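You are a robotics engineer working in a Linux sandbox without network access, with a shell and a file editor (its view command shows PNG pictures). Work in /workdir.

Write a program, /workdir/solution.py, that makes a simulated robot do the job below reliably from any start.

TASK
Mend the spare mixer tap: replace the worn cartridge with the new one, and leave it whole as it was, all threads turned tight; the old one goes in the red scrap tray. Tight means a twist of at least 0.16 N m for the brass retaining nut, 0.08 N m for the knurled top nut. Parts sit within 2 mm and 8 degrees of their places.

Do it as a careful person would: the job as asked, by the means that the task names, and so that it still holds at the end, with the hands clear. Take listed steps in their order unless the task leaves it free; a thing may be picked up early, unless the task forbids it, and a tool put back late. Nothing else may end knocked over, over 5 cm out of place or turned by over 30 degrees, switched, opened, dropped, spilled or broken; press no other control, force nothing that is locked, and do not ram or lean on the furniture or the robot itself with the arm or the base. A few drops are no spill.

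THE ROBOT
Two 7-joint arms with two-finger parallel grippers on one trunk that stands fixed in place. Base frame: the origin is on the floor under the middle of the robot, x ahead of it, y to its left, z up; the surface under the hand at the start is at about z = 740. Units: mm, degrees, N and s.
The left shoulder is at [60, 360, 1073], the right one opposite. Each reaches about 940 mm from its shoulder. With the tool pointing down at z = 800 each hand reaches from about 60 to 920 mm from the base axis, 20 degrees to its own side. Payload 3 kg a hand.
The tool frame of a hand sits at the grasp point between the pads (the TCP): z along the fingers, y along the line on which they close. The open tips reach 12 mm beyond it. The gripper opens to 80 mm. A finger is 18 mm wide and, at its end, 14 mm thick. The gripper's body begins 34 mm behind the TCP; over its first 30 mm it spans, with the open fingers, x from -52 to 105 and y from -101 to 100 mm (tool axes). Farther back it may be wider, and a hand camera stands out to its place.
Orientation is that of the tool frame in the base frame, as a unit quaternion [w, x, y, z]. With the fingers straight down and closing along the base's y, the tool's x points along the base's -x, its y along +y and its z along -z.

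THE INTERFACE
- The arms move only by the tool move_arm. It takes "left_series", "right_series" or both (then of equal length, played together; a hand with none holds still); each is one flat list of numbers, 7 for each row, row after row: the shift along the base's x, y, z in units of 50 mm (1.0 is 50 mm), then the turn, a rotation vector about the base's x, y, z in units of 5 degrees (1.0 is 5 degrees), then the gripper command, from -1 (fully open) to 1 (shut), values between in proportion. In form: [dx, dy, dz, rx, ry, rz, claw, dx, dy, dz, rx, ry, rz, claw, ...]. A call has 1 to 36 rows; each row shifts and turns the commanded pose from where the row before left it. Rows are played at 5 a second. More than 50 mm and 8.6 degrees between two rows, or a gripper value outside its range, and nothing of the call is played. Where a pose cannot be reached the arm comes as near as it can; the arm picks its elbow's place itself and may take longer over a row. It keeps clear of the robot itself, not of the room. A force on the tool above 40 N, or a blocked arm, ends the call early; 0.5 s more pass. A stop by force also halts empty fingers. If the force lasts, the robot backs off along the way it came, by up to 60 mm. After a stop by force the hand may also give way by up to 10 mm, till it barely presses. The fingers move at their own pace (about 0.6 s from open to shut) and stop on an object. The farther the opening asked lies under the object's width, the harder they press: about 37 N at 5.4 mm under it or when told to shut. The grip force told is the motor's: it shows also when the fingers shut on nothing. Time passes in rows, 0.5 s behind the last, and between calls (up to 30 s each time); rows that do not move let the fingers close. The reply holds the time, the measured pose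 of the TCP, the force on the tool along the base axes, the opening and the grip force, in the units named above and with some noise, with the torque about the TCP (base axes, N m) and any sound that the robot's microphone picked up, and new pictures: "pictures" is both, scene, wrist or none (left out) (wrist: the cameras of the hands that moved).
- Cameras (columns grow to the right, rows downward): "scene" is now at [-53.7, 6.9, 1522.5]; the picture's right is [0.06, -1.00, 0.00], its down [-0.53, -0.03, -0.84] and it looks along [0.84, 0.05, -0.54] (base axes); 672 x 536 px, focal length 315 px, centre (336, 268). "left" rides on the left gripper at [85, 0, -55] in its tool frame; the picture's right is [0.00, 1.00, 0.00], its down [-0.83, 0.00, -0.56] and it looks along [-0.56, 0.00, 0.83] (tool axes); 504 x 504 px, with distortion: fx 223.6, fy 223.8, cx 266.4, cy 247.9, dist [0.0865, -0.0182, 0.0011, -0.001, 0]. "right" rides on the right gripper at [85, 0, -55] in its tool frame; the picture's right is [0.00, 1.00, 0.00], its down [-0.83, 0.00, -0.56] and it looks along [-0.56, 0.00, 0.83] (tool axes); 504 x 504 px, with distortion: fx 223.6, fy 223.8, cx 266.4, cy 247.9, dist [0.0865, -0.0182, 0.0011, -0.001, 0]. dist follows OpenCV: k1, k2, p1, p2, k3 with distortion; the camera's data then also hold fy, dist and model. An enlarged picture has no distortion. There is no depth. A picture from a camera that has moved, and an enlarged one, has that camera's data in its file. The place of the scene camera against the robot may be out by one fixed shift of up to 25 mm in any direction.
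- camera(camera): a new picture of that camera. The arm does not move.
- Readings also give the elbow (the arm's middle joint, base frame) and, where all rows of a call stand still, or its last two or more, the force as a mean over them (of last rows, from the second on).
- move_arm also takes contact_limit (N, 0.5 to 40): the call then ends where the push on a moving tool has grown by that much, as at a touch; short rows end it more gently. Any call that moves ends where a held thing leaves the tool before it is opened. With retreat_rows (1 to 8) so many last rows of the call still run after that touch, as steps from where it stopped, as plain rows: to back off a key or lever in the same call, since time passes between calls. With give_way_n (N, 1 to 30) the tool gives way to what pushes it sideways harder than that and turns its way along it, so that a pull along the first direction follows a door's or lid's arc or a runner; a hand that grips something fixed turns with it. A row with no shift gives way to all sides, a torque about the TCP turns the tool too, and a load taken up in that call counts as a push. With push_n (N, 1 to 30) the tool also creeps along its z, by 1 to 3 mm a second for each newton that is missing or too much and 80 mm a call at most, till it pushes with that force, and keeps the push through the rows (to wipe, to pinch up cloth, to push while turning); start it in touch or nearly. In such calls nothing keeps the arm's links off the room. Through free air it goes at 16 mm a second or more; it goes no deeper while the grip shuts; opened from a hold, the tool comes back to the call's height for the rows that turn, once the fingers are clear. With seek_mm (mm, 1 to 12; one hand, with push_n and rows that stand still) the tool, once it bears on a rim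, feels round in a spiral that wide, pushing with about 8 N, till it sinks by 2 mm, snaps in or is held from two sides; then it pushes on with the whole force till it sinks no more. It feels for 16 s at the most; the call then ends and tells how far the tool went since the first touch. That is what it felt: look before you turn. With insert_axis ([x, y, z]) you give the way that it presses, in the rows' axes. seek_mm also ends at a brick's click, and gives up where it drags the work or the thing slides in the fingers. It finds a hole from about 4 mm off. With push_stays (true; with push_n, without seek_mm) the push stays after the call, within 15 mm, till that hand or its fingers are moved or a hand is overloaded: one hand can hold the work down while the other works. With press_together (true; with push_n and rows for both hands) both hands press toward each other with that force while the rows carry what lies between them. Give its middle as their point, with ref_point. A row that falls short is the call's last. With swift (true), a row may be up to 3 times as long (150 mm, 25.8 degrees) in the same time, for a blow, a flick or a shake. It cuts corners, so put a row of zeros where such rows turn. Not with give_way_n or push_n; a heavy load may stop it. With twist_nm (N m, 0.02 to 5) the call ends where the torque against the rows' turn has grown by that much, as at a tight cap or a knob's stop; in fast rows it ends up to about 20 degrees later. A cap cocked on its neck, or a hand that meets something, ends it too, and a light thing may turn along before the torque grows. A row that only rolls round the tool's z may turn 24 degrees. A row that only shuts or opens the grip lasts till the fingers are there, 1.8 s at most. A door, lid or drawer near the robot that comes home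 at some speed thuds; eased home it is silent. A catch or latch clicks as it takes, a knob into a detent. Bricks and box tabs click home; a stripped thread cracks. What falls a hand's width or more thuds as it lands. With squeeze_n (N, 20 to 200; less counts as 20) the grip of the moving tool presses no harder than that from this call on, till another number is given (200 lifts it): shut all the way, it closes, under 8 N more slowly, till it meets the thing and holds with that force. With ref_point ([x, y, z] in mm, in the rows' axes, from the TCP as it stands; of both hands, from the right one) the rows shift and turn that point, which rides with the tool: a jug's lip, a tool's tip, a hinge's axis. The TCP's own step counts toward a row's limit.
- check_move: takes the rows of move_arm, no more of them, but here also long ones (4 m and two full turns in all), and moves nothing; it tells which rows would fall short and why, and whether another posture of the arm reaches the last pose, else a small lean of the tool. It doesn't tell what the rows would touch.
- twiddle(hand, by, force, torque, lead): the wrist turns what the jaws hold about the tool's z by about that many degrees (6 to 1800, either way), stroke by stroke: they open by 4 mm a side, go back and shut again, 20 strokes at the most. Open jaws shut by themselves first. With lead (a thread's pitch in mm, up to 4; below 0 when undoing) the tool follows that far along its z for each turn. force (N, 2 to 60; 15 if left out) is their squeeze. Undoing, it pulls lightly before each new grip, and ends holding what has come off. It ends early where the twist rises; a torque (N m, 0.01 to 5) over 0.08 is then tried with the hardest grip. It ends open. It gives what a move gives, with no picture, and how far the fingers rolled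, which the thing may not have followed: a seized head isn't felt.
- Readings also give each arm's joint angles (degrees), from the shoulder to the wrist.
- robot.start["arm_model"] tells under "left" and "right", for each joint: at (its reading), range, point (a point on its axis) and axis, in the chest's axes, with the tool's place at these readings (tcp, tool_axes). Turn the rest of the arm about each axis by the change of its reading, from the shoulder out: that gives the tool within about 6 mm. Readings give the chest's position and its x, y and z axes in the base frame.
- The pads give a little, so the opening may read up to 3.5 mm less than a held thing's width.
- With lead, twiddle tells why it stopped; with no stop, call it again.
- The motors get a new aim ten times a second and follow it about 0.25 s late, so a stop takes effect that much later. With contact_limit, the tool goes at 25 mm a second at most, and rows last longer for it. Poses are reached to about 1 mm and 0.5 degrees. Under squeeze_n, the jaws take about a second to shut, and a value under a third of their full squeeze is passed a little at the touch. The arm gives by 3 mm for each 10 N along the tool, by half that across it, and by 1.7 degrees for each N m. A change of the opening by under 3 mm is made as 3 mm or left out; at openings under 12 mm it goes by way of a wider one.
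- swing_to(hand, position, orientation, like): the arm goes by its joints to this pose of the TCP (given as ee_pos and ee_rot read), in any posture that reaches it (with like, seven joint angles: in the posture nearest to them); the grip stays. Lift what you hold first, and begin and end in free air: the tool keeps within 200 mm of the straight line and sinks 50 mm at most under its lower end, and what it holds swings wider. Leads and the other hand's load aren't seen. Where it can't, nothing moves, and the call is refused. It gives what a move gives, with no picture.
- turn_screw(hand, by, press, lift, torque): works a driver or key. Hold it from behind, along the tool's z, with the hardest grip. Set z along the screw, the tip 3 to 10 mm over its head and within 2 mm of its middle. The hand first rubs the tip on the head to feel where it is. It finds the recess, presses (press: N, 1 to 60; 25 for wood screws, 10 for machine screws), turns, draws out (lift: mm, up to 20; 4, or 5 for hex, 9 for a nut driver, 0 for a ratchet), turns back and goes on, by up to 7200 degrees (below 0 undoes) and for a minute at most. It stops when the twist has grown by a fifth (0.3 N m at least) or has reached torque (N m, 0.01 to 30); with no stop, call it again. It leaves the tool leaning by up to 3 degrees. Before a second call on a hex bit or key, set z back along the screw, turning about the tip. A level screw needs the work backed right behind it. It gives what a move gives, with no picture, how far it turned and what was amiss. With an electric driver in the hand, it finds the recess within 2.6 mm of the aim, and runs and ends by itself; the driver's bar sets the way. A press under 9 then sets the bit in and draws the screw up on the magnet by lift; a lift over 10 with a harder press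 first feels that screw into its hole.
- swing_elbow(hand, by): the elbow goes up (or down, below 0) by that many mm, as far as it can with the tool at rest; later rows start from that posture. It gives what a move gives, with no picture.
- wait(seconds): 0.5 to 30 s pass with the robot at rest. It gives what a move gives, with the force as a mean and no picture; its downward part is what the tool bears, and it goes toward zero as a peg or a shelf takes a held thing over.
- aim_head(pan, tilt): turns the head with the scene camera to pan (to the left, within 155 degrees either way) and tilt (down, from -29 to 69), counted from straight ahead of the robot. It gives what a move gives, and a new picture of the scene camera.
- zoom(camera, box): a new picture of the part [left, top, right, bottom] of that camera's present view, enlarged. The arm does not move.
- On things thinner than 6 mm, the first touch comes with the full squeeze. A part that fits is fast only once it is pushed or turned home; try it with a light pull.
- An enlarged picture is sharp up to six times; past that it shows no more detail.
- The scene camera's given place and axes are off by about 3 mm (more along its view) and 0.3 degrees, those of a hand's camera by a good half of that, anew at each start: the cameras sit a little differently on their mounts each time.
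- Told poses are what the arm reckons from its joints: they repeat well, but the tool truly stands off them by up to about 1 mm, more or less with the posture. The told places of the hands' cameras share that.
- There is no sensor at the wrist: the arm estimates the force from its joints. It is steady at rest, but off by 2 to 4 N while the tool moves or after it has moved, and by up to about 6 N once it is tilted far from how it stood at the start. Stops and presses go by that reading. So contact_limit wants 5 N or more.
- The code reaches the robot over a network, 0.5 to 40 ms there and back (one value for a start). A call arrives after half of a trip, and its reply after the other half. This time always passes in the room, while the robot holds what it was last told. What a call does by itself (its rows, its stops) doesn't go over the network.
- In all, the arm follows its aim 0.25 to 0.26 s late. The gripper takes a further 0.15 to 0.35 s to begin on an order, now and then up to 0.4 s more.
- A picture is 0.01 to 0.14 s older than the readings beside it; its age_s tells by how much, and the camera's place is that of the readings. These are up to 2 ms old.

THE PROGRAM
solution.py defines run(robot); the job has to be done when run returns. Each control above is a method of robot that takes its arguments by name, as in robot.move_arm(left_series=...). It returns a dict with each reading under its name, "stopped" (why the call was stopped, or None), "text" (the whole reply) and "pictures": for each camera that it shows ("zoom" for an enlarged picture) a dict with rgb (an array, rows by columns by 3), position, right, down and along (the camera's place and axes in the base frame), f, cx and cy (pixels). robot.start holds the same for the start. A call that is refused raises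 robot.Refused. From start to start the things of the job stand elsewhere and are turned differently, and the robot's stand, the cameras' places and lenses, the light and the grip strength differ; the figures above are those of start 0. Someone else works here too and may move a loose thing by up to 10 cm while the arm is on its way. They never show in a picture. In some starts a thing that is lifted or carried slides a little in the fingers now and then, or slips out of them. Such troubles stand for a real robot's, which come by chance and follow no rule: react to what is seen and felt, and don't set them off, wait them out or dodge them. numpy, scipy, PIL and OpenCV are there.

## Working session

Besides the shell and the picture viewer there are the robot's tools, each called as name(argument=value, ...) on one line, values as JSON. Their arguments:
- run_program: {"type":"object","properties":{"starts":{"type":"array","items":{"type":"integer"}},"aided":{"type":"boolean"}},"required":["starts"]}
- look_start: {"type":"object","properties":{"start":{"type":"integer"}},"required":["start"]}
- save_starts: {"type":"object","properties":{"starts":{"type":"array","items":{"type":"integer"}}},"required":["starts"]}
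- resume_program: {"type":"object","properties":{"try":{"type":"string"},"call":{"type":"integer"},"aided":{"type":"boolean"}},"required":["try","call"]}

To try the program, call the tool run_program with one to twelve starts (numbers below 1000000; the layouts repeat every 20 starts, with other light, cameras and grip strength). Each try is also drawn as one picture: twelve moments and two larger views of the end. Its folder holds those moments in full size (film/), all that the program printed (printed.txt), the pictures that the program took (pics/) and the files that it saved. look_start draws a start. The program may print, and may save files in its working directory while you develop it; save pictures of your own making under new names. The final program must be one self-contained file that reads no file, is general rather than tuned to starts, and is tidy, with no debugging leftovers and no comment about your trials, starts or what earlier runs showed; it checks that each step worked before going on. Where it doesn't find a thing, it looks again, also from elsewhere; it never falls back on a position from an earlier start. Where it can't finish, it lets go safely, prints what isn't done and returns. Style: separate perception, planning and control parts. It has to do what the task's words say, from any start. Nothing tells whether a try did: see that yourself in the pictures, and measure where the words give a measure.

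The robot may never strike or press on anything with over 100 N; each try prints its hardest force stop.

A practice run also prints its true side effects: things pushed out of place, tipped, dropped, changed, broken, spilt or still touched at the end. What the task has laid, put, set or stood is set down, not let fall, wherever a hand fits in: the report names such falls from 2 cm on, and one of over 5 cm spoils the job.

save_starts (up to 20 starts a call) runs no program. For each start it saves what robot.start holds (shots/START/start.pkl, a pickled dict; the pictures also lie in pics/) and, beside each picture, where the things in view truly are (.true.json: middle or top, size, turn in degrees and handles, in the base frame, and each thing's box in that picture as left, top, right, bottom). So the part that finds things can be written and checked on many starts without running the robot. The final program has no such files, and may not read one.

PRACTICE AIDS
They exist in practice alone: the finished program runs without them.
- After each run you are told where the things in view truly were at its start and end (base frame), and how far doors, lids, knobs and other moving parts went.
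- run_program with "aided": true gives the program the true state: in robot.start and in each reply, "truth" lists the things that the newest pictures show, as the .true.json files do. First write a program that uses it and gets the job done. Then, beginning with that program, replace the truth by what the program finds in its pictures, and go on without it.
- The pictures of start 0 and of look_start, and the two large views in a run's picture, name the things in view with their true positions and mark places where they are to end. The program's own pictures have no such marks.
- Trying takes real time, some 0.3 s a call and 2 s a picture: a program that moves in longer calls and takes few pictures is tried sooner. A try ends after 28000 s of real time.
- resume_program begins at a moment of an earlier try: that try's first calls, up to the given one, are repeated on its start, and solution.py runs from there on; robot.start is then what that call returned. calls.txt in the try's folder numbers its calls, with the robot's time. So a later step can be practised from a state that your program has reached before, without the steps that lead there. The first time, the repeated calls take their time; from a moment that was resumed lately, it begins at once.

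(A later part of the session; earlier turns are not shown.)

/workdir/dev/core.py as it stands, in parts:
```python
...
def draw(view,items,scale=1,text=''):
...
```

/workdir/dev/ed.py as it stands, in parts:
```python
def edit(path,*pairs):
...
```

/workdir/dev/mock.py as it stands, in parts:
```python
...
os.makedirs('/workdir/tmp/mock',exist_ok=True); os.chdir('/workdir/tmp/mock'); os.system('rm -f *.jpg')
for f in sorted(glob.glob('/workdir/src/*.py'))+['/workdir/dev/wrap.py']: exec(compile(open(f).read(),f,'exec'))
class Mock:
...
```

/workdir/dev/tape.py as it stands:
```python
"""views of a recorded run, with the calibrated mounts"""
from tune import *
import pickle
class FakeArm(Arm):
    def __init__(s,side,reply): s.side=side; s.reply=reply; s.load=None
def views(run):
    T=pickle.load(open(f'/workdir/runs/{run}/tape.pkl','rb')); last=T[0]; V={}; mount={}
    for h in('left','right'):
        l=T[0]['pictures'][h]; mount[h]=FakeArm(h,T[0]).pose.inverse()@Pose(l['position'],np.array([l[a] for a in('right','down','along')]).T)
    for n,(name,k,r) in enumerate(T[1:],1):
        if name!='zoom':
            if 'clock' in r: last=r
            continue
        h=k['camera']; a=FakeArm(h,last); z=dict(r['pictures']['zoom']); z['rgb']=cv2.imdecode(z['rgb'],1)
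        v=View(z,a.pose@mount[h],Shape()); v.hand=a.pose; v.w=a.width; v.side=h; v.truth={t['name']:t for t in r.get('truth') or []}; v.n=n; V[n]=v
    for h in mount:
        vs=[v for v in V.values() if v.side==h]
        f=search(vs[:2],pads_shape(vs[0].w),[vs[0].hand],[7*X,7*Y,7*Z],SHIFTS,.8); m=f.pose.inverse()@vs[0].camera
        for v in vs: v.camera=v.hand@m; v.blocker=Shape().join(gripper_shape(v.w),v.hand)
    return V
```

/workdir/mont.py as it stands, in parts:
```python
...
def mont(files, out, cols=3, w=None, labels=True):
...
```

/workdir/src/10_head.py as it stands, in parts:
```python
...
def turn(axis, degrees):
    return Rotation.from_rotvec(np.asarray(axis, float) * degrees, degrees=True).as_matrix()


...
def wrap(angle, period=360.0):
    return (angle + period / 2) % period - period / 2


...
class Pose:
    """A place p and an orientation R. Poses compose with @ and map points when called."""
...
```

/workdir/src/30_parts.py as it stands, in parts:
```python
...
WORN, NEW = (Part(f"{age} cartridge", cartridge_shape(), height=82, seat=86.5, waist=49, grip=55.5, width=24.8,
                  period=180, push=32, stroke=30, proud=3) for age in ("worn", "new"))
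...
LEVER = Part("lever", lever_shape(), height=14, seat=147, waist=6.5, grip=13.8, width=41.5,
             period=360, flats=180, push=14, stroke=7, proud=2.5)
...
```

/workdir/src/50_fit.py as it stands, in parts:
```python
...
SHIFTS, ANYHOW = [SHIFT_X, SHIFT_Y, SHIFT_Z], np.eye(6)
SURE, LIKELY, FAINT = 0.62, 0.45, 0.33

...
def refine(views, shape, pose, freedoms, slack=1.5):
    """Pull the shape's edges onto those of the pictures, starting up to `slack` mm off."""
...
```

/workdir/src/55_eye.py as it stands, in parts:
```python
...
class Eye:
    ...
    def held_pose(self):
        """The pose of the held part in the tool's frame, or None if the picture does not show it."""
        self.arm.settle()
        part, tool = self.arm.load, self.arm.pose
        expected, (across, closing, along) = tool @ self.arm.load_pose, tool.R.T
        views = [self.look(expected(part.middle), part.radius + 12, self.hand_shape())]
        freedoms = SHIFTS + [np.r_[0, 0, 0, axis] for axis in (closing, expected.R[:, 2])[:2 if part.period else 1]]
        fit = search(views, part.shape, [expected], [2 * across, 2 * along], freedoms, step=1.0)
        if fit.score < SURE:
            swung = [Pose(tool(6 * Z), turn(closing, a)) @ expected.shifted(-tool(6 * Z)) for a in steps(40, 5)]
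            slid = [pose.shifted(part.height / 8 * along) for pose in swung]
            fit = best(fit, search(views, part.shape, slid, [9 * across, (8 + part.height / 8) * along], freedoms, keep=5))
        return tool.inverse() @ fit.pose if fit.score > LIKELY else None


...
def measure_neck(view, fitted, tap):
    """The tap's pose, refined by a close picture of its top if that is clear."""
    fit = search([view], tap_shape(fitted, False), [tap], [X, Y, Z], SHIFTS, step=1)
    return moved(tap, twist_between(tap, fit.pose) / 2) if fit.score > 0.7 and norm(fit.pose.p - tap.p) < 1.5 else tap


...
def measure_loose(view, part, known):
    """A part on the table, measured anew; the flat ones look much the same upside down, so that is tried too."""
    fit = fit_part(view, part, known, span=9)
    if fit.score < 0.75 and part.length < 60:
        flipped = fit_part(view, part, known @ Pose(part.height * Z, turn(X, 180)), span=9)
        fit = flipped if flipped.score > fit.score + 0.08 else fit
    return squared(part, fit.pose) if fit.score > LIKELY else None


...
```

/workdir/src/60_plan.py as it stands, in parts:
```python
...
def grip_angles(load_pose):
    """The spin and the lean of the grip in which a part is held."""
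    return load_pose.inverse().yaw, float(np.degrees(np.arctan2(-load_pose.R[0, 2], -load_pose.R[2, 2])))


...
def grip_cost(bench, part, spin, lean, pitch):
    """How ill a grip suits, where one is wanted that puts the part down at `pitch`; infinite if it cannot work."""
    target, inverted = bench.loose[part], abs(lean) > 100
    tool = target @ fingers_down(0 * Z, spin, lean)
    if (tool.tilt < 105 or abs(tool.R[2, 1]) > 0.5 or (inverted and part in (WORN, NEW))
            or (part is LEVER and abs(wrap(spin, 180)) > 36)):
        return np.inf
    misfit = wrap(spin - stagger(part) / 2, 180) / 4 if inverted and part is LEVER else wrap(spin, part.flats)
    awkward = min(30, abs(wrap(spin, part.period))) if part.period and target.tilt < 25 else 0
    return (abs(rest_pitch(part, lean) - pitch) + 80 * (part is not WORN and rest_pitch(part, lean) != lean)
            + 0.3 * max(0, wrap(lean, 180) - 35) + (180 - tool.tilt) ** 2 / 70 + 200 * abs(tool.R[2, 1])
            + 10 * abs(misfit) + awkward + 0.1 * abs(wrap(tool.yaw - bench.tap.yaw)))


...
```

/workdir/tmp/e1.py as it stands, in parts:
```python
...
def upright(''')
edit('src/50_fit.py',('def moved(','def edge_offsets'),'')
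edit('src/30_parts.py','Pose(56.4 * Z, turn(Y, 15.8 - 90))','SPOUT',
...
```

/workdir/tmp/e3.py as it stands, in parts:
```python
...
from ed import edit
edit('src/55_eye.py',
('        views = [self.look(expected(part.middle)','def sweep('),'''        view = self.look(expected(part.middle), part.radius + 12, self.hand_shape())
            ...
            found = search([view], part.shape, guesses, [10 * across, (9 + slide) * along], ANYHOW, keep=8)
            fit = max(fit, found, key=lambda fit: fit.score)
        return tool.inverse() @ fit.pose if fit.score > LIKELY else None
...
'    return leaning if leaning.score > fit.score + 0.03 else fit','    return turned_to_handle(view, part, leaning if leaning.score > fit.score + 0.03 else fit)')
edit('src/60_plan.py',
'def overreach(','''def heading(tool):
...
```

View /workdir/tmp/m.png

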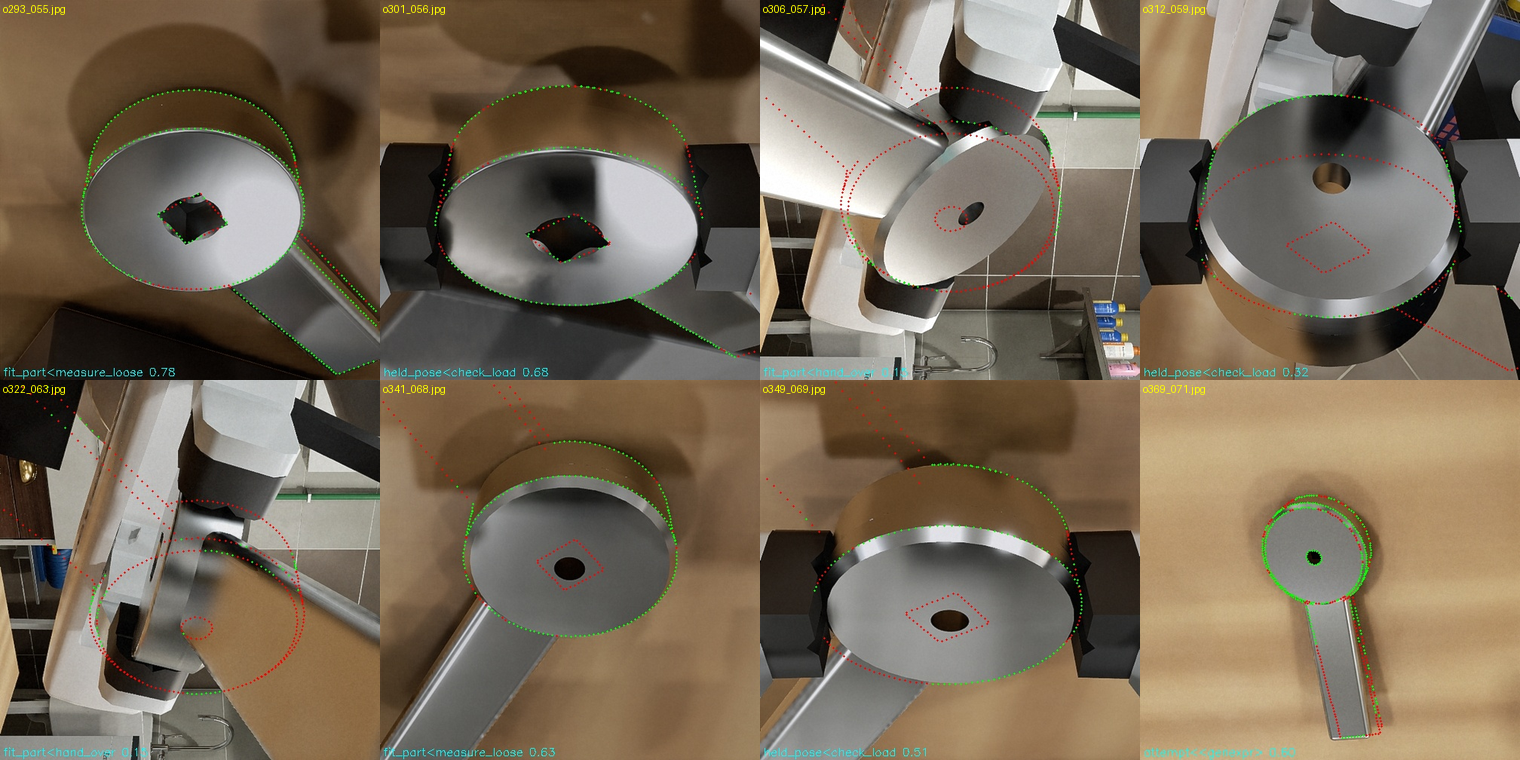

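```bash
cd /workdir && sed -i "s/^'''),$/''',/" tmp/e3.py && python3 tmp/e3.py; cat > dev/v1.py <<'E'
from tape import *
import time
V=views('031_start0')
class E(Eye):
    def __init__(s,v,held):
        s.v=v; s.arm=type('A',(),dict(settle=lambda s:0,load=LEVER,load_pose=held,pose=v.hand,width=v.w))()
    def look(s,*a): return s.v
ims=[]; held=Pose([.37,.19,-1.88],turn(Y,180)@turn([-54.89,170.5,.07],1))
for n in(301,312,315,328,333,349):
    t=time.time(); v=V[n]; p=E(v,held).held_pose(); print(n,p and (p.p,grip_angles(p),refine([v],LEVER.shape,v.hand@p,ANYHOW).score),time.time()-t)
    ims.append(draw(v,[(LEVER.shape,v.hand@(p or held))]))
mont(ims,'/workdir/tmp/m.png',3,400)
E
cd dev && python3 v1.py
```

```text
301 (array([ 0.09,  0.06, -1.58]), (36.323556922696056, 178.6220913866428), 0.6932896375656128) 0.20674443244934082
312 (array([-6.3 , -0.37,  2.15]), (27.80441681126607, -94.63943977657091), 0.8649552464485168) 1.3337161540985107
315 (array([-6.29, -0.36,  2.15]), (27.802063645226376, -94.61343908856344), 0.8801026940345764) 1.2984716892242432
328 (array([-6.62, -0.41,  1.93]), (28.264791858498544, -94.63201300986374), 0.8452538251876831) 1.3428425788879395
333 (array([-6.24, -0.07,  4.11]), (28.42381144778286, -72.95203648342263), 0.9215174913406372) 1.3074331283569336
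349 (array([ 0.72, -0.1 , -0.43]), (-21.299167598741665, 179.3966095899325), 0.6153784394264221) 0.22211718559265137
```

```bash
cd /workdir && cat > tmp/e4.py <<'E'
import sys; sys.path.insert(0,'/workdir/dev')
from ed import edit
edit('src/55_eye.py','''        if fit.score < SURE:
            view, pivot''','''        if fit.score < CLEAR:
            view, pivot''','fit = max(fit, found, key=lambda fit: fit.score)','fit = found if found.score > fit.score + 0.08 else fit',
'if fit.score > 0.7 and norm','if fit.score > CLEAR and norm',
'''    if fit.score < 0.75 and part.length < 60:''','''    if fit.score < CLEAR and part not in (WORN, NEW):''')
edit('src/50_fit.py','SURE, LIKELY, FAINT = 0.62','CLEAR, SURE, LIKELY, FAINT = 0.72, 0.62')
edit('src/60_plan.py','    awkward = min(30, abs(wrap(spin, part.period))) if part.period and target.tilt < 25 else 0\n',
'    awkward = min(30, abs(wrap(spin + 180 * inverted, part.period)) / 2) if part.period else 0\n')
E
python3 tmp/e4.py; for a in "" "lever 1 180 -150 60 20" "new 1 90 -150 60 70" "top 1 0 -45 40 0" "dome 1 180 20 56 0" "worn 1 90 -160 -40 200" "brass 1 0 -60 0 0"; do echo "=== $a"; python3 dev/mock.py $a 2>&1 | head -7 | cut -c1-200; grep '= grip\|examined\|hand_over' tmp/mock/log.txt | grep -v 'lean \[-\?0. \+-\?0.\]' | cut -c1-150 | head; done
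```

```text
=== 
The tap is mended, and the worn cartridge is in the scrap tray.
429.1999999999907 dict_values([np.float64(0.7727272727274892), np.float64(0.0)])
worn cartridge [  -0.   -295.01    4.  ] yaw 0.0 tilt 0.0
brass nut [  0.02  -0.01 122.3 ] yaw 0.8 tilt 0.0
dome cover [  0.03  -0.01 128.5 ] yaw -0.0 tilt 0.0
lever [  0.03  -0.01 147.  ] yaw 0.0 tilt 0.0
top nut [  0.08  -0.02 161.  ] yaw -9.9 tilt 0.0
=== lever 1 180 -150 60 20
Setback: the lever slipped out of the fingers
The tap is mended, and the worn cartridge is in the scrap tray.
519.5999999999896 dict_values([np.float64(0.7727272727274048), np.float64(0.0)])
worn cartridge [  -0.   -295.01    4.  ] yaw 0.0 tilt 0.0
brass nut [  0.02  -0.01 122.3 ] yaw 0.8 tilt 0.0
dome cover [  0.03  -0.01 128.5 ] yaw -0.0 tilt 0.0
lever [  0.04  -0.   147.  ] yaw 0.0 tilt 0.0
   = examined [581.21 220.39 749.44] 0.97 [578.03 220.07 755.  ] yaw 20.0 tilt 0.2 180
   = grip right [577.71 219.93 752.49] yaw 25.0 tilt 5.0 spin, lean [  -5. -175.] open 61.5
   = grip right [577.71 219.93 752.51] yaw 25.0 tilt 5.0 spin, lean [  -5. -175.] open 61.5
   = examined [558.07  24.04 749.39] 0.94 [551.16  20.58 755.02] yaw 1.7 tilt 0.2 180
   = grip right [551.16  20.57 752.52] yaw 36.7 tilt 0.2 spin, lean [ -35. -180.] open 61.5
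   = grip right [551.14  20.56 752.57] yaw 36.7 tilt 0.2 spin, lean [ -35. -180.] open 61.5
> hand_over right
    #312 fit_part<hand_over score 0.99 [ 439.95  -13.74 1024.37] yaw -90.1 tilt 90.0 (1 guesses 0.1s)
=== new 1 90 -150 60 70
Setback: the new cartridge slipped out of the fingers
The tap is mended, and the worn cartridge is in the scrap tray.
488.7999999999893 dict_values([np.float64(0.772727272727447), np.float64(0.0)])
worn cartridge [  -0.   -295.01    4.  ] yaw 0.0 tilt 0.0
brass nut [  0.02  -0.01 122.3 ] yaw 0.8 tilt 0.0
dome cover [  0.03  -0.01 128.5 ] yaw -0.0 tilt 0.0
lever [  0.03  -0.01 147.  ] yaw 0.0 tilt 0.0
   = examined [587.33 245.54 749.51] 0.88 [578.04 220.04 752.2 ] yaw -110.0 tilt 89.8 90
   = grip left [595.69 268.78 754.86] yaw 70.0 tilt 45.2 spin, lean [-180.   45.] open 44.8
   = grip left [595.74 268.78 754.82] yaw 70.0 tilt 45.0 spin, lean [-180.   45.] open 44.8
   = grip left [ 566.9  -113.52  790.18] yaw -89.9 tilt 0.0 spin, lean [-180.   -0.] open 44.8
   = grip left [ 566.9  -113.52  790.02] yaw -89.8 tilt 0.0 spin, lean [-180.   -0.] open 44.8
=== top 1 0 -45 40 0
Setback: the top nut slipped out of the fingers
The tap is mended, and the worn cartridge is in the scrap tray.
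462.3999999999898 dict_values([np.float64(0.7727272727274777), np.float64(0.0)])
worn cartridge [  -0.   -295.01    4.  ] yaw 0.0 tilt 0.0
brass nut [  0.02  -0.   122.3 ] yaw 0.8 tilt 0.0
dome cover [  0.03  -0.01 128.5 ] yaw -0.0 tilt 0.0
lever [  0.03  -0.01 147.  ] yaw 0.0 tilt 0.0
   = examined [678.06 217.9  777.84] 0.97 [684.64 212.47 757.97] yaw -2.3 tilt 0.0 0
   = grip left [682.68 216.21 773.53] yaw -62.3 tilt 25.0 spin, lean [-60.  25.] open 42.6
   = grip left [682.64 216.28 773.59] yaw -62.3 tilt 25.0 spin, lean [-60.  25.] open 42.6
   = grip left [519.63 288.65 749.92] yaw 5.0 tilt 0.0 spin, lean [35.  0.] open 42.6
   = grip left [519.57 288.63 750.06] yaw 5.0 tilt 0.0 spin, lean [35.  0.] open 42.6
=== dome 1 180 20 56 0
Setback: the dome cover slipped out of the fingers
The tap is mended, and the worn cartridge is in the scrap tray.
549.9999999999961 dict_values([np.float64(0.7727272727274839), np.float64(0.0)])
worn cartridge [  -0.   -295.01    4.  ] yaw 0.0 tilt 0.0
brass nut [  0.02  -0.01 122.3 ] yaw 0.8 tilt 0.0
dome cover [  0.03  -0.01 128.5 ] yaw -104.4 tilt 0.0
lever [  0.03  -0.01 147.  ] yaw 0.0 tilt 0.0
   = examined [742.87 236.07 777.99] 0.92 [747.33 235.94 776.  ] yaw 0.0 tilt 0.0 180
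   = grip left [747.32 237.31 774.26] yaw -90.0 tilt 20.0 spin, lean [  90. -160.] open 68.0
   = grip left [747.33 237.34 774.27] yaw -90.0 tilt 20.0 spin, lean [  90. -160.] open 68.0
   = examined [474.51 405.98 749.49] 0.98 [475.77 404.35 752.5 ] yaw 0.4 tilt 0.0 180
   = grip right [474.59 403.14 750.63] yaw 45.4 tilt 25.0 spin, lean [ -45. -155.] open 68.0
   = grip right [474.6  403.13 750.62] yaw 46.0 tilt 25.0 spin, lean [ -45. -155.] open 68.0
   = examined [ 566.61 -116.01  749.22] 0.99 [ 566.93 -113.51  752.5 ] yaw -0.5 tilt 0.0 180
   = grip right [ 566.93 -113.51  751.  ] yaw 4.5 tilt 0.0 spin, lean [  -5. -180.] open 68.0
   = grip right [ 566.92 -113.51  751.02] yaw 4.8 tilt 0.0 spin, lean [  -5. -180.] open 68.0
> hand_over right
=== worn 1 90 -160 -40 200
Setback: the worn cartridge slipped out of the fingers
The tap is mended, and the worn cartridge is in the scrap tray.
444.39999999999054 dict_values([np.float64(0.7727272727274839), np.float64(0.0)])
worn cartridge [  41.02 -295.     21.51] yaw -180.0 tilt 90.0
brass nut [  0.02  -0.01 122.3 ] yaw 0.8 tilt 0.0
dome cover [  0.03  -0.01 128.5 ] yaw -0.0 tilt 0.0
lever [  0.03  -0.01 147.  ] yaw 0.0 tilt 0.0
   = examined [535.21 102.95 749.51] 0.91 [579.76 119.59 752.05] yaw 20.0 tilt 89.9 90
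   = grip right [533.7  102.86 756.01] yaw 20.0 tilt 0.3 spin, lean [  0. -90.] open 44.8
   = grip right [533.73 102.87 755.98] yaw 20.0 tilt 0.3 spin, lean [  0. -90.] open 44.8
=== brass 1 0 -60 0 0
Setback: the brass nut slipped out of the fingers
Setback: there is no room for a hand at the brass nut
Setback: there is no room for a hand at the brass nut
Setback: there is no room for a hand at the brass nut
Setback: there is no room for a hand at the brass nut
Setback: there is no room for a hand at the brass nut
Setback: there is no room for a hand at the brass nut
   = examined [668.86 170.08 778.  ] 0.72 [674.4  170.97 757.31] yaw -0.1 tilt 0.0 0
```

```bash
cd /workdir && ls && wc -l src/*.py dev/*.py && cat build.sh && cat src/10_head.py src/20_shape.py src/30_parts.py
```

```text
__pycache__
build.sh
dev
last.sh
lg.sh
mont.py
pics
runs
shots
solution.py
src
start0
tmp
   114 src/10_head.py
   135 src/20_shape.py
   138 src/30_parts.py
    98 src/40_view.py
    88 src/50_fit.py
   263 src/55_eye.py
   353 src/60_plan.py
   232 src/70_arm.py
   372 src/80_job.py
     9 dev/a1.py
    16 dev/core.py
    15 dev/data.py
     8 dev/ed.py
    78 dev/lib0.py
    22 dev/m1.py
    31 dev/m2.py
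    29 dev/m3.py
     6 dev/m4.py
    20 dev/m5.py
    42 dev/m6.py
    13 dev/m7.py
    21 dev/m8.py
    84 dev/mock.py
    11 dev/n1.py
     3 dev/n2.py
     9 dev/n3.py
    32 dev/pads.py
    17 dev/pull.py
    10 dev/sets.py
     8 dev/setup1.py
    18 dev/stats.py
    10 dev/t1.py
    20 dev/tape.py
    42 dev/tune.py
    20 dev/u1.py
    10 dev/u2.py
     4 dev/u3.py
    17 dev/u4.py
    12 dev/v1.py
    84 dev/wrap.py
     3 dev/x.py
  2517 total
#!/bin/bash
# build.sh [final | dev [extra.py] ]
cd /workdir
if [ "$1" = final ]; then cat src/*.py > solution.py; else cat src/*.py dev/wrap.py $2 > solution.py; fi
python3 -m py_compile solution.py && python3 -c "import solution" && wc -l solution.py
"""Replace the cartridge of the spare mixer tap.

Perception fits three-dimensional edge models of the parts to the hand cameras' pictures.
Planning picks arms, grips, resting places and paths. Control moves the arms and feels for
contact. The job at the end of the file strings these together and checks every step.
Lengths are in mm, angles in degrees, forces in N and torques in N m.
"""
import functools
import itertools
from collections import Counter
from contextlib import suppress
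from dataclasses import dataclass, field

import cv2
import numpy as np
from scipy.spatial import KDTree
from scipy.spatial.transform import Rotation

X, Y, Z = np.eye(3)


class Trouble(Exception):
    """A step did not work out."""


class OutOfReach(Trouble):
    """An arm fell short of a pose."""


class Lost(Trouble):
    """A part is gone from the place where it should be."""

    def __init__(self, part, place, how):
        super().__init__(f"the {part.name} {how}")
        self.part, self.place = part, place


# ======================================================================== geometry

def turn(axis, degrees):
    return Rotation.from_rotvec(np.asarray(axis, float) * degrees, degrees=True).as_matrix()


def rotvec(matrix):
    return Rotation.from_matrix(matrix).as_rotvec(degrees=True)


def norm(vector):
    return float(np.linalg.norm(vector))


def unit(vectors):
    vectors = np.asarray(vectors, float)
    return vectors / np.maximum(np.linalg.norm(vectors, axis=-1, keepdims=True), 1e-9)


def wrap(angle, period=360.0):
    return (angle + period / 2) % period - period / 2


def level_distance(a, b):
    return norm((np.asarray(a) - b)[:2])


def angle_between(a, b):
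    return float(np.degrees(np.arccos(np.clip(unit(a) @ unit(b), -1, 1))))


class Pose:
    """A place p and an orientation R. Poses compose with @ and map points when called."""

    def __init__(self, p=(0, 0, 0), R=np.eye(3)):
        self.p, self.R = np.array(p, float), np.array(R, float)

    def __call__(self, points):
        return np.asarray(points, float) @ self.R.T + self.p

    def __matmul__(self, other):
        return Pose(self(other.p), self.R @ other.R)

    def inverse(self):
        return Pose(-self.p @ self.R, self.R.T)

    def shifted(self, by):
        return Pose(self.p + by, self.R)

    def at_height(self, z):
        return Pose([self.p[0], self.p[1], z], self.R)

    @property
    def yaw(self):
        return float(np.degrees(np.arctan2(-self.R[0, 1], self.R[1, 1])))

    @property
    def tilt(self):
        return angle_between(self.R[:, 2], Z)


def moved(pose, twist):
    """The pose after a shift and a turn, given as six numbers in the base frame."""
    return Pose(pose.p + twist[:3], turn(twist[3:], 1) @ pose.R)


def twist_between(start, end):
    return np.r_[end.p - start.p, rotvec(end.R @ start.R.T)]


def upright(p, yaw=0.0):
    return Pose(p, turn(Z, yaw))


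def fingers_down(p, yaw=0.0, pitch=0.0):
    """A tool pose; a positive pitch swings the fingers away from the camera's side."""
    return Pose(p, turn(Z, yaw) @ turn(Y, 180 - pitch))


# ======================================================================== perception: shapes

SKIN = 0.12          # solids are thinned by this much, so that they do not hide their own edges


def clip_rays(points, rays, normals, offsets):
    """The stretch of each ray, between 0 and 1, that lies behind all of the planes."""
    rate = rays @ normals.T + 1e-12
    crossing = (np.subtract(offsets, SKIN) - points @ normals.T) / rate
    return np.where(rate < 0, crossing, 0).max(1, initial=0), np.where(rate > 0, crossing, 1).min(1, initial=1)


class Shape:
    """The edges of a thing in its own frame, and the solids that can hide them."""

    def __init__(self, spacing=1.5):
        self.spacing = spacing
        self.points, self.tangents = np.zeros((0, 3)), np.zeros((0, 3))
        self.horizons, self.solids = [], []

    def _add(self, points, tangents):
        self.points = np.vstack([self.points, points])
        self.tangents = np.vstack([self.tangents, tangents])
        return self

    def _segment(self, a, b):
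        a, b = np.array(a, float), np.array(b, float)
        count = max(1, round(norm(b - a) / self.spacing))
        return a + (b - a) * (np.arange(count)[:, None] + 0.5) / count, np.tile(unit(b - a), (count, 1))

    def line(self, *corners):
        for a, b in zip(corners, corners[1:]):
            self._add(*self._segment(a, b))
        return self

    def loop(self, *corners):
        return self.line(*corners, corners[0])

    def rings(self, *radii_and_heights, from_below=False):
        for radius, z in radii_and_heights:
            a = np.linspace(0, 2 * np.pi, max(16, round(2 * np.pi * radius / self.spacing)), endpoint=False)
            ring = np.c_[radius * np.cos(a), radius * np.sin(a), 0 * a + z], np.c_[-np.sin(a), np.cos(a), 0 * a]
            if from_below:
                self.horizons.append(lambda eye, ring=ring: [ring] if eye[2] < 0 else [])
            else:
                self._add(*ring)
        return self

    def lathe(self, *profile, bore=0.0):
        """A solid of revolution, from (radius, height) pairs in rising order."""
        radii, heights = np.array(profile, float).T

        def cuts(points, rays):
            enter, leave = clip_rays(points, rays, np.array([-Z, Z]), [-heights[0], heights[-1]])
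            level = np.maximum((rays[:, :2] ** 2).sum(1), 1e-9)
            nearest = -(points[:, :2] * rays[:, :2]).sum(1) / level
            half = np.sqrt(np.maximum(0, nearest ** 2 + ((radii.max() - SKIN) ** 2 - (points[:, :2] ** 2).sum(1)) / level))
            enter, leave = np.maximum(enter, nearest - half), np.minimum(leave, nearest + half)
            on_the_way = points + rays * np.linspace(enter, leave, 7)[..., None]
            r = np.hypot(on_the_way[..., 0], on_the_way[..., 1])
            inside = (r < np.interp(on_the_way[..., 2], heights, radii) - 0.9 * SKIN) & (r >= (bore and bore + SKIN))
            return (enter < leave) & inside.any(0)
        self.solids.append(cuts)
        return self

    def cylinder(self, radius, low, high, bore=0.0):
        def horizon(eye):
            spread = np.arccos(min(1.0, radius / max(norm(eye[:2]), 1e-6)))
            for a in np.arctan2(eye[1], eye[0]) + np.array([spread, -spread]) if spread else ():
                yield self._segment(*[(radius * np.cos(a), radius * np.sin(a), z) for z in (low, high)])
        self.horizons.append(horizon)
        return self.lathe((radius, low), (radius, high), bore=bore)

    def shoulder(self, radius, top, rounding, bore=0.0):
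        """The rounded upper end of a cylinder."""
        centres = Shape(self.spacing).rings((radius - rounding, top - rounding))
        outward = unit(centres.points * [1, 1, 0])

        def horizon(eye):
            out, up = ((eye - centres.points) * outward).sum(1), eye[2] - centres.points[:, 2]
            for sign in (1, -1):
                slope = np.arctan2(up, out) + sign * np.arccos(np.minimum(1, rounding / np.hypot(out, up)))
                points = centres.points + rounding * (outward * np.cos(slope)[:, None] + np.outer(np.sin(slope), Z))
                on_it = (slope > 0) & (slope < np.pi / 2)
                yield points[on_it], centres.tangents[on_it]
        self.horizons.append(horizon)
        return self.lathe(*[(radius - rounding * (1 - np.cos(a)), top - rounding * (1 - np.sin(a)))
                            for a in np.linspace(0, np.pi / 2, 7)], bore=bore)

    def prism(self, corners, low, high, bore=0.0, edges=True):
        """A convex upright prism; the corners run anticlockwise."""
        corners = np.array(corners, float)
        outward = np.cross(np.c_[unit(np.roll(corners, -1, 0) - corners), np.zeros(len(corners))], Z)
        normals, offsets = np.vstack([outward, -Z, Z]), np.r_[(outward[:, :2] * corners).sum(1), -low, high]

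        def cuts(points, rays):
            enter, leave = clip_rays(points, rays, normals, offsets)
            ends = points + rays * np.array([enter, leave])[..., None]
            return (enter < leave) & (np.hypot(ends[..., 0], ends[..., 1]) >= (bore and bore + SKIN)).any(0)
        self.solids.append(cuts)
        if edges:
            for z in (low, high):
                self.loop(*[(x, y, z) for x, y in corners])
            for x, y in corners:
                self.line((x, y, low), (x, y, high))
        return self

    def box(self, xs, ys, zs, edges=True):
        return self.prism([(xs[0], ys[0]), (xs[1], ys[0]), (xs[1], ys[1]), (xs[0], ys[1])], *zs, edges=edges)

    def join(self, other, pose=Pose(), edges=True):
        back = pose.inverse()
        self.solids += [lambda points, rays, cuts=cuts: cuts(back(points), rays @ pose.R) for cuts in other.solids]
        if edges:
            self._add(pose(other.points), other.tangents @ pose.R.T)
            self.horizons += [lambda eye, horizon=horizon: [(pose(p), t @ pose.R.T) for p, t in horizon(back(eye))]
                              for horizon in other.horizons]
        return self

    def hides(self, points, eye):
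        """Which of the points have one of the solids between them and the eye."""
        hidden = np.zeros(len(points), bool)
        for cuts in self.solids:
            hidden[~hidden] = cuts(points[~hidden], eye - points[~hidden])
        return hidden

    def seen_from(self, eye, stride=1):
        """Points and tangents of the edges and outlines that the thing does not hide itself."""
        pieces = [(self.points, self.tangents)] + [piece for horizon in self.horizons for piece in horizon(eye)]
        points, tangents = (np.vstack(column) for column in zip(*pieces))
        chosen = np.arange(0, len(points), stride)
        chosen = chosen[~self.hides(points[chosen], eye)]
        return points[chosen], tangents[chosen]


def pads_shape(opening):
    """The sharp edges of the grooved finger pads, in the tool's frame."""
    shape, half, back, thickness = Shape(0.5), 8.83, -5.1, 9.43
    for side in (1, -1):
        def at(x, inset, z):
            return x, side * (opening / 2 + inset), z
        shape.line(*[at(x, inset, back) for x, inset in
                     ((half, 8.4), (half, 0), (2.15, 0), (0, 1.5), (-2.15, 0), (-half, 0), (-half, 8.4))])
        shape.line(at(-half, 0, back), at(-half, 0, 1.7)).line(at(half, thickness, back), at(half, thickness, 7.4))
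        shape.line(at(6.83, 0.5, 11.43), at(6.83, 8.4, 11.65))
    return shape


def finger_boxes(opening):
    return [((-9.3, 9.3), sorted(side * (opening / 2 + y) for y in ys), zs) for side in (1, -1)
            for ys, zs in (((0, 14.5), (-5.5, FINGER_TIPS)), ((9, 27), (-17, -5)), ((14, 42), (-34, -17)))]


def gripper_shape(opening):
    shape = Shape()
    for box in (((-52, 10), (-101, 101), (-90, -33)), *finger_boxes(opening)):
        shape.box(*box, edges=False)
    return shape


def cartridge_shape():
    shape = Shape(1.0).cylinder(17.5, 3.5, 36).cylinder(13, 36, 50.2).cylinder(2.45, 68.6, 80.5)
    shape.rings((17.5, 3.5), (17.5, 36), (13, 36), (13, 50.2), (1.5, 82)).box((-4.4, 4.4), (-4.4, 4.4), (51, 68.6))
    for side in (1, -1):
        shape.line((-2.5, side * 10.5, 2.5), (-1.4, side * 10.5, 0), (1.4, side * 10.5, 0), (2.5, side * 10.5, 2.5))
        for x in (0.7, -0.7):
            shape.line((x, side * 13, 36), (x, side * 17.5, 36), (x, side * 17.5, 6))
    return shape


def brass_nut_shape():
    corners = [turn(Z, a)[:2, 0] * 19 / np.cos(np.pi / 6) for a in range(0, 360, 60)]
    shape = Shape(1.0).prism(corners, 6, 17, bore=13.45).lathe((19.3, 0), (20, 1), (20, 6), bore=13.45)
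    return shape.rings((13.45, 17), (13.45, 0.7)).rings((19.3, 0), (14.3, 0), from_below=True)


def dome_shape():
    shape = Shape(1.0).cylinder(24.5, 0, 10.75, bore=23.15).shoulder(24.5, 15.5, 4.75, bore=22.5)
    shape.lathe((22.5, 14.5), (19.7, 15.5), bore=16).lathe((19.7, 15.4), (12.6, 18), bore=12.45)
    return shape.rings((12.45, 18), (24.5, 0)).rings((23.15, 0), (22.5, 12.4), from_below=True)


def lever_shape():
    handle = Shape().box((-84, -19), (-9.5, 9.5), (-6, 0), edges=False)
    for z in (0, -6):
        handle.line((-20, -9.5, z), (-84, -9.5, z), (-84, 9.5, z), (-20, 9.5, z))
    hub = Shape(1.0).cylinder(21, 0.5, 12.4).lathe((21, 12.4), (19.5, 14))
    hub.loop((4.8, 4.8, 0), (-4.8, 4.8, 0), (-4.8, -4.8, 0), (4.8, -4.8, 0))
    return hub.rings((21, 0.5), (21, 12.4), (19.5, 14), (3, 14)).join(handle, Pose(10 * Z, turn(Y, 7.2)))


def top_nut_shape():
    shape = Shape(0.8).cylinder(11.75, 0, 12.2).lathe((11.75, 12.2), (9.57, 14))
    return shape.rings((3.7, 0), (11.75, 0), (11.75, 12.2), (9.57, 14))


def tap_neck_shape():
    shape = Shape(1.0).cylinder(24, 100, 128, bore=20.9).lathe((24, 24), (24, 119), bore=17.8)
    return shape.rings((24, 128), (20.9, 128))


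def tap_stand_shape():
    spout = Shape(2.0).cylinder(12, 26, 108).rings((12, 108))
    shape = Shape(2.0).box(*np.outer(PLATE, (-1, 1)), (0, PLATE_TOP)).cylinder(24, PLATE_TOP, 100)
    return shape.join(spout, SPOUT)


def tray_shape():
    def outline(rounding, z):
        return np.array([[x * 70.4, y * 54, z] + rounding * turn(Z, 90 * quarter + a)[:, 0]
                         for quarter, (x, y) in enumerate(((1, 1), (-1, 1), (-1, -1), (1, -1))) for a in (0, 45, 90)])
    foot = outline(8.2, 0)
    return Shape(3.0).loop(*outline(9.6, 24.1)).loop(*foot).prism(foot[:, :2], 0, 24, edges=False)


@dataclass(eq=False)
class Part:
    """A part of the tap. Its frame lies at its foot, on its axis; when fitted it is turned like the tap's."""
    name: str
    shape: Shape
    height: float
    seat: float             # its foot over the tap's foot, when fitted
    waist: float            # the middle of the band that the fingers hold, over its foot
    grip: float             # the TCP over its foot, in the working grip
    width: float            # the jaws' reading on it
    period: float = 0.0     # the turn after which it looks the same; 0 if it is round
    flats: float = 5.0      # the turn between two ways of gripping it
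    push: float = 8.0       # the force that it is put on with
    stroke: float = 5.0     # how far before its seat, or its thread, it may begin to resist
    proud: float = 1.0      # how far over its seat it may stand till the next part is on
    pitch: float = 0.0
    turns: int = 0

    @property
    def middle(self):
        return self.height / 2 * Z

    @property
    def radius(self):
        return max(self.width, self.height) / 2

    @property
    def centroid(self):
        return self.shape.points.mean(0)

    @property
    def length(self):
        return np.ptp(self.shape.points, axis=0).max()


FULL_OPENING, FINGER_TIPS = 80.0, 12.0
PLATE, PLATE_TOP, TAP_RIM, LEAFLET = (84, 79), 23.5, 128.0, 125.0
SPOUT = Pose(56.4 * Z, turn(Y, 15.8 - 90))
TRAY_FLOOR, TRAY_RIM, HOLDER_FLOOR = 4.0, 25.0, 5.0
WORN, NEW = (Part(f"{age} cartridge", cartridge_shape(), height=82, seat=86.5, waist=49, grip=55.5, width=24.8,
                  period=180, push=32, stroke=30, proud=3) for age in ("worn", "new"))
BRASS_NUT = Part("brass nut", brass_nut_shape(), height=17, seat=123, waist=11, grip=19.5, width=37.5,
                 period=60, flats=30, pitch=1.5, turns=3)
DOME = Part("dome cover", dome_shape(), height=18, seat=128.5, waist=5.5, grip=13.5, width=48.0, push=30, stroke=8)
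LEVER = Part("lever", lever_shape(), height=14, seat=147, waist=6.5, grip=13.8, width=41.5,
             period=360, flats=180, push=14, stroke=7, proud=2.5)
TOP_NUT = Part("top nut", top_nut_shape(), height=14, seat=161, waist=6.5, grip=15.5, width=22.6, pitch=0.8, turns=4)
ASSEMBLED = {part: Pose(part.seat * Z) for part in (WORN, BRASS_NUT, DOME, LEVER, TOP_NUT)}
TRAY_SHAPE = tray_shape()


def tap_shape(fitted, with_stand):
    shape = tap_neck_shape().join(tap_stand_shape(), edges=with_stand)
    for part in fitted:
        shape.join(part.shape, fitted[part])
    return shape
```

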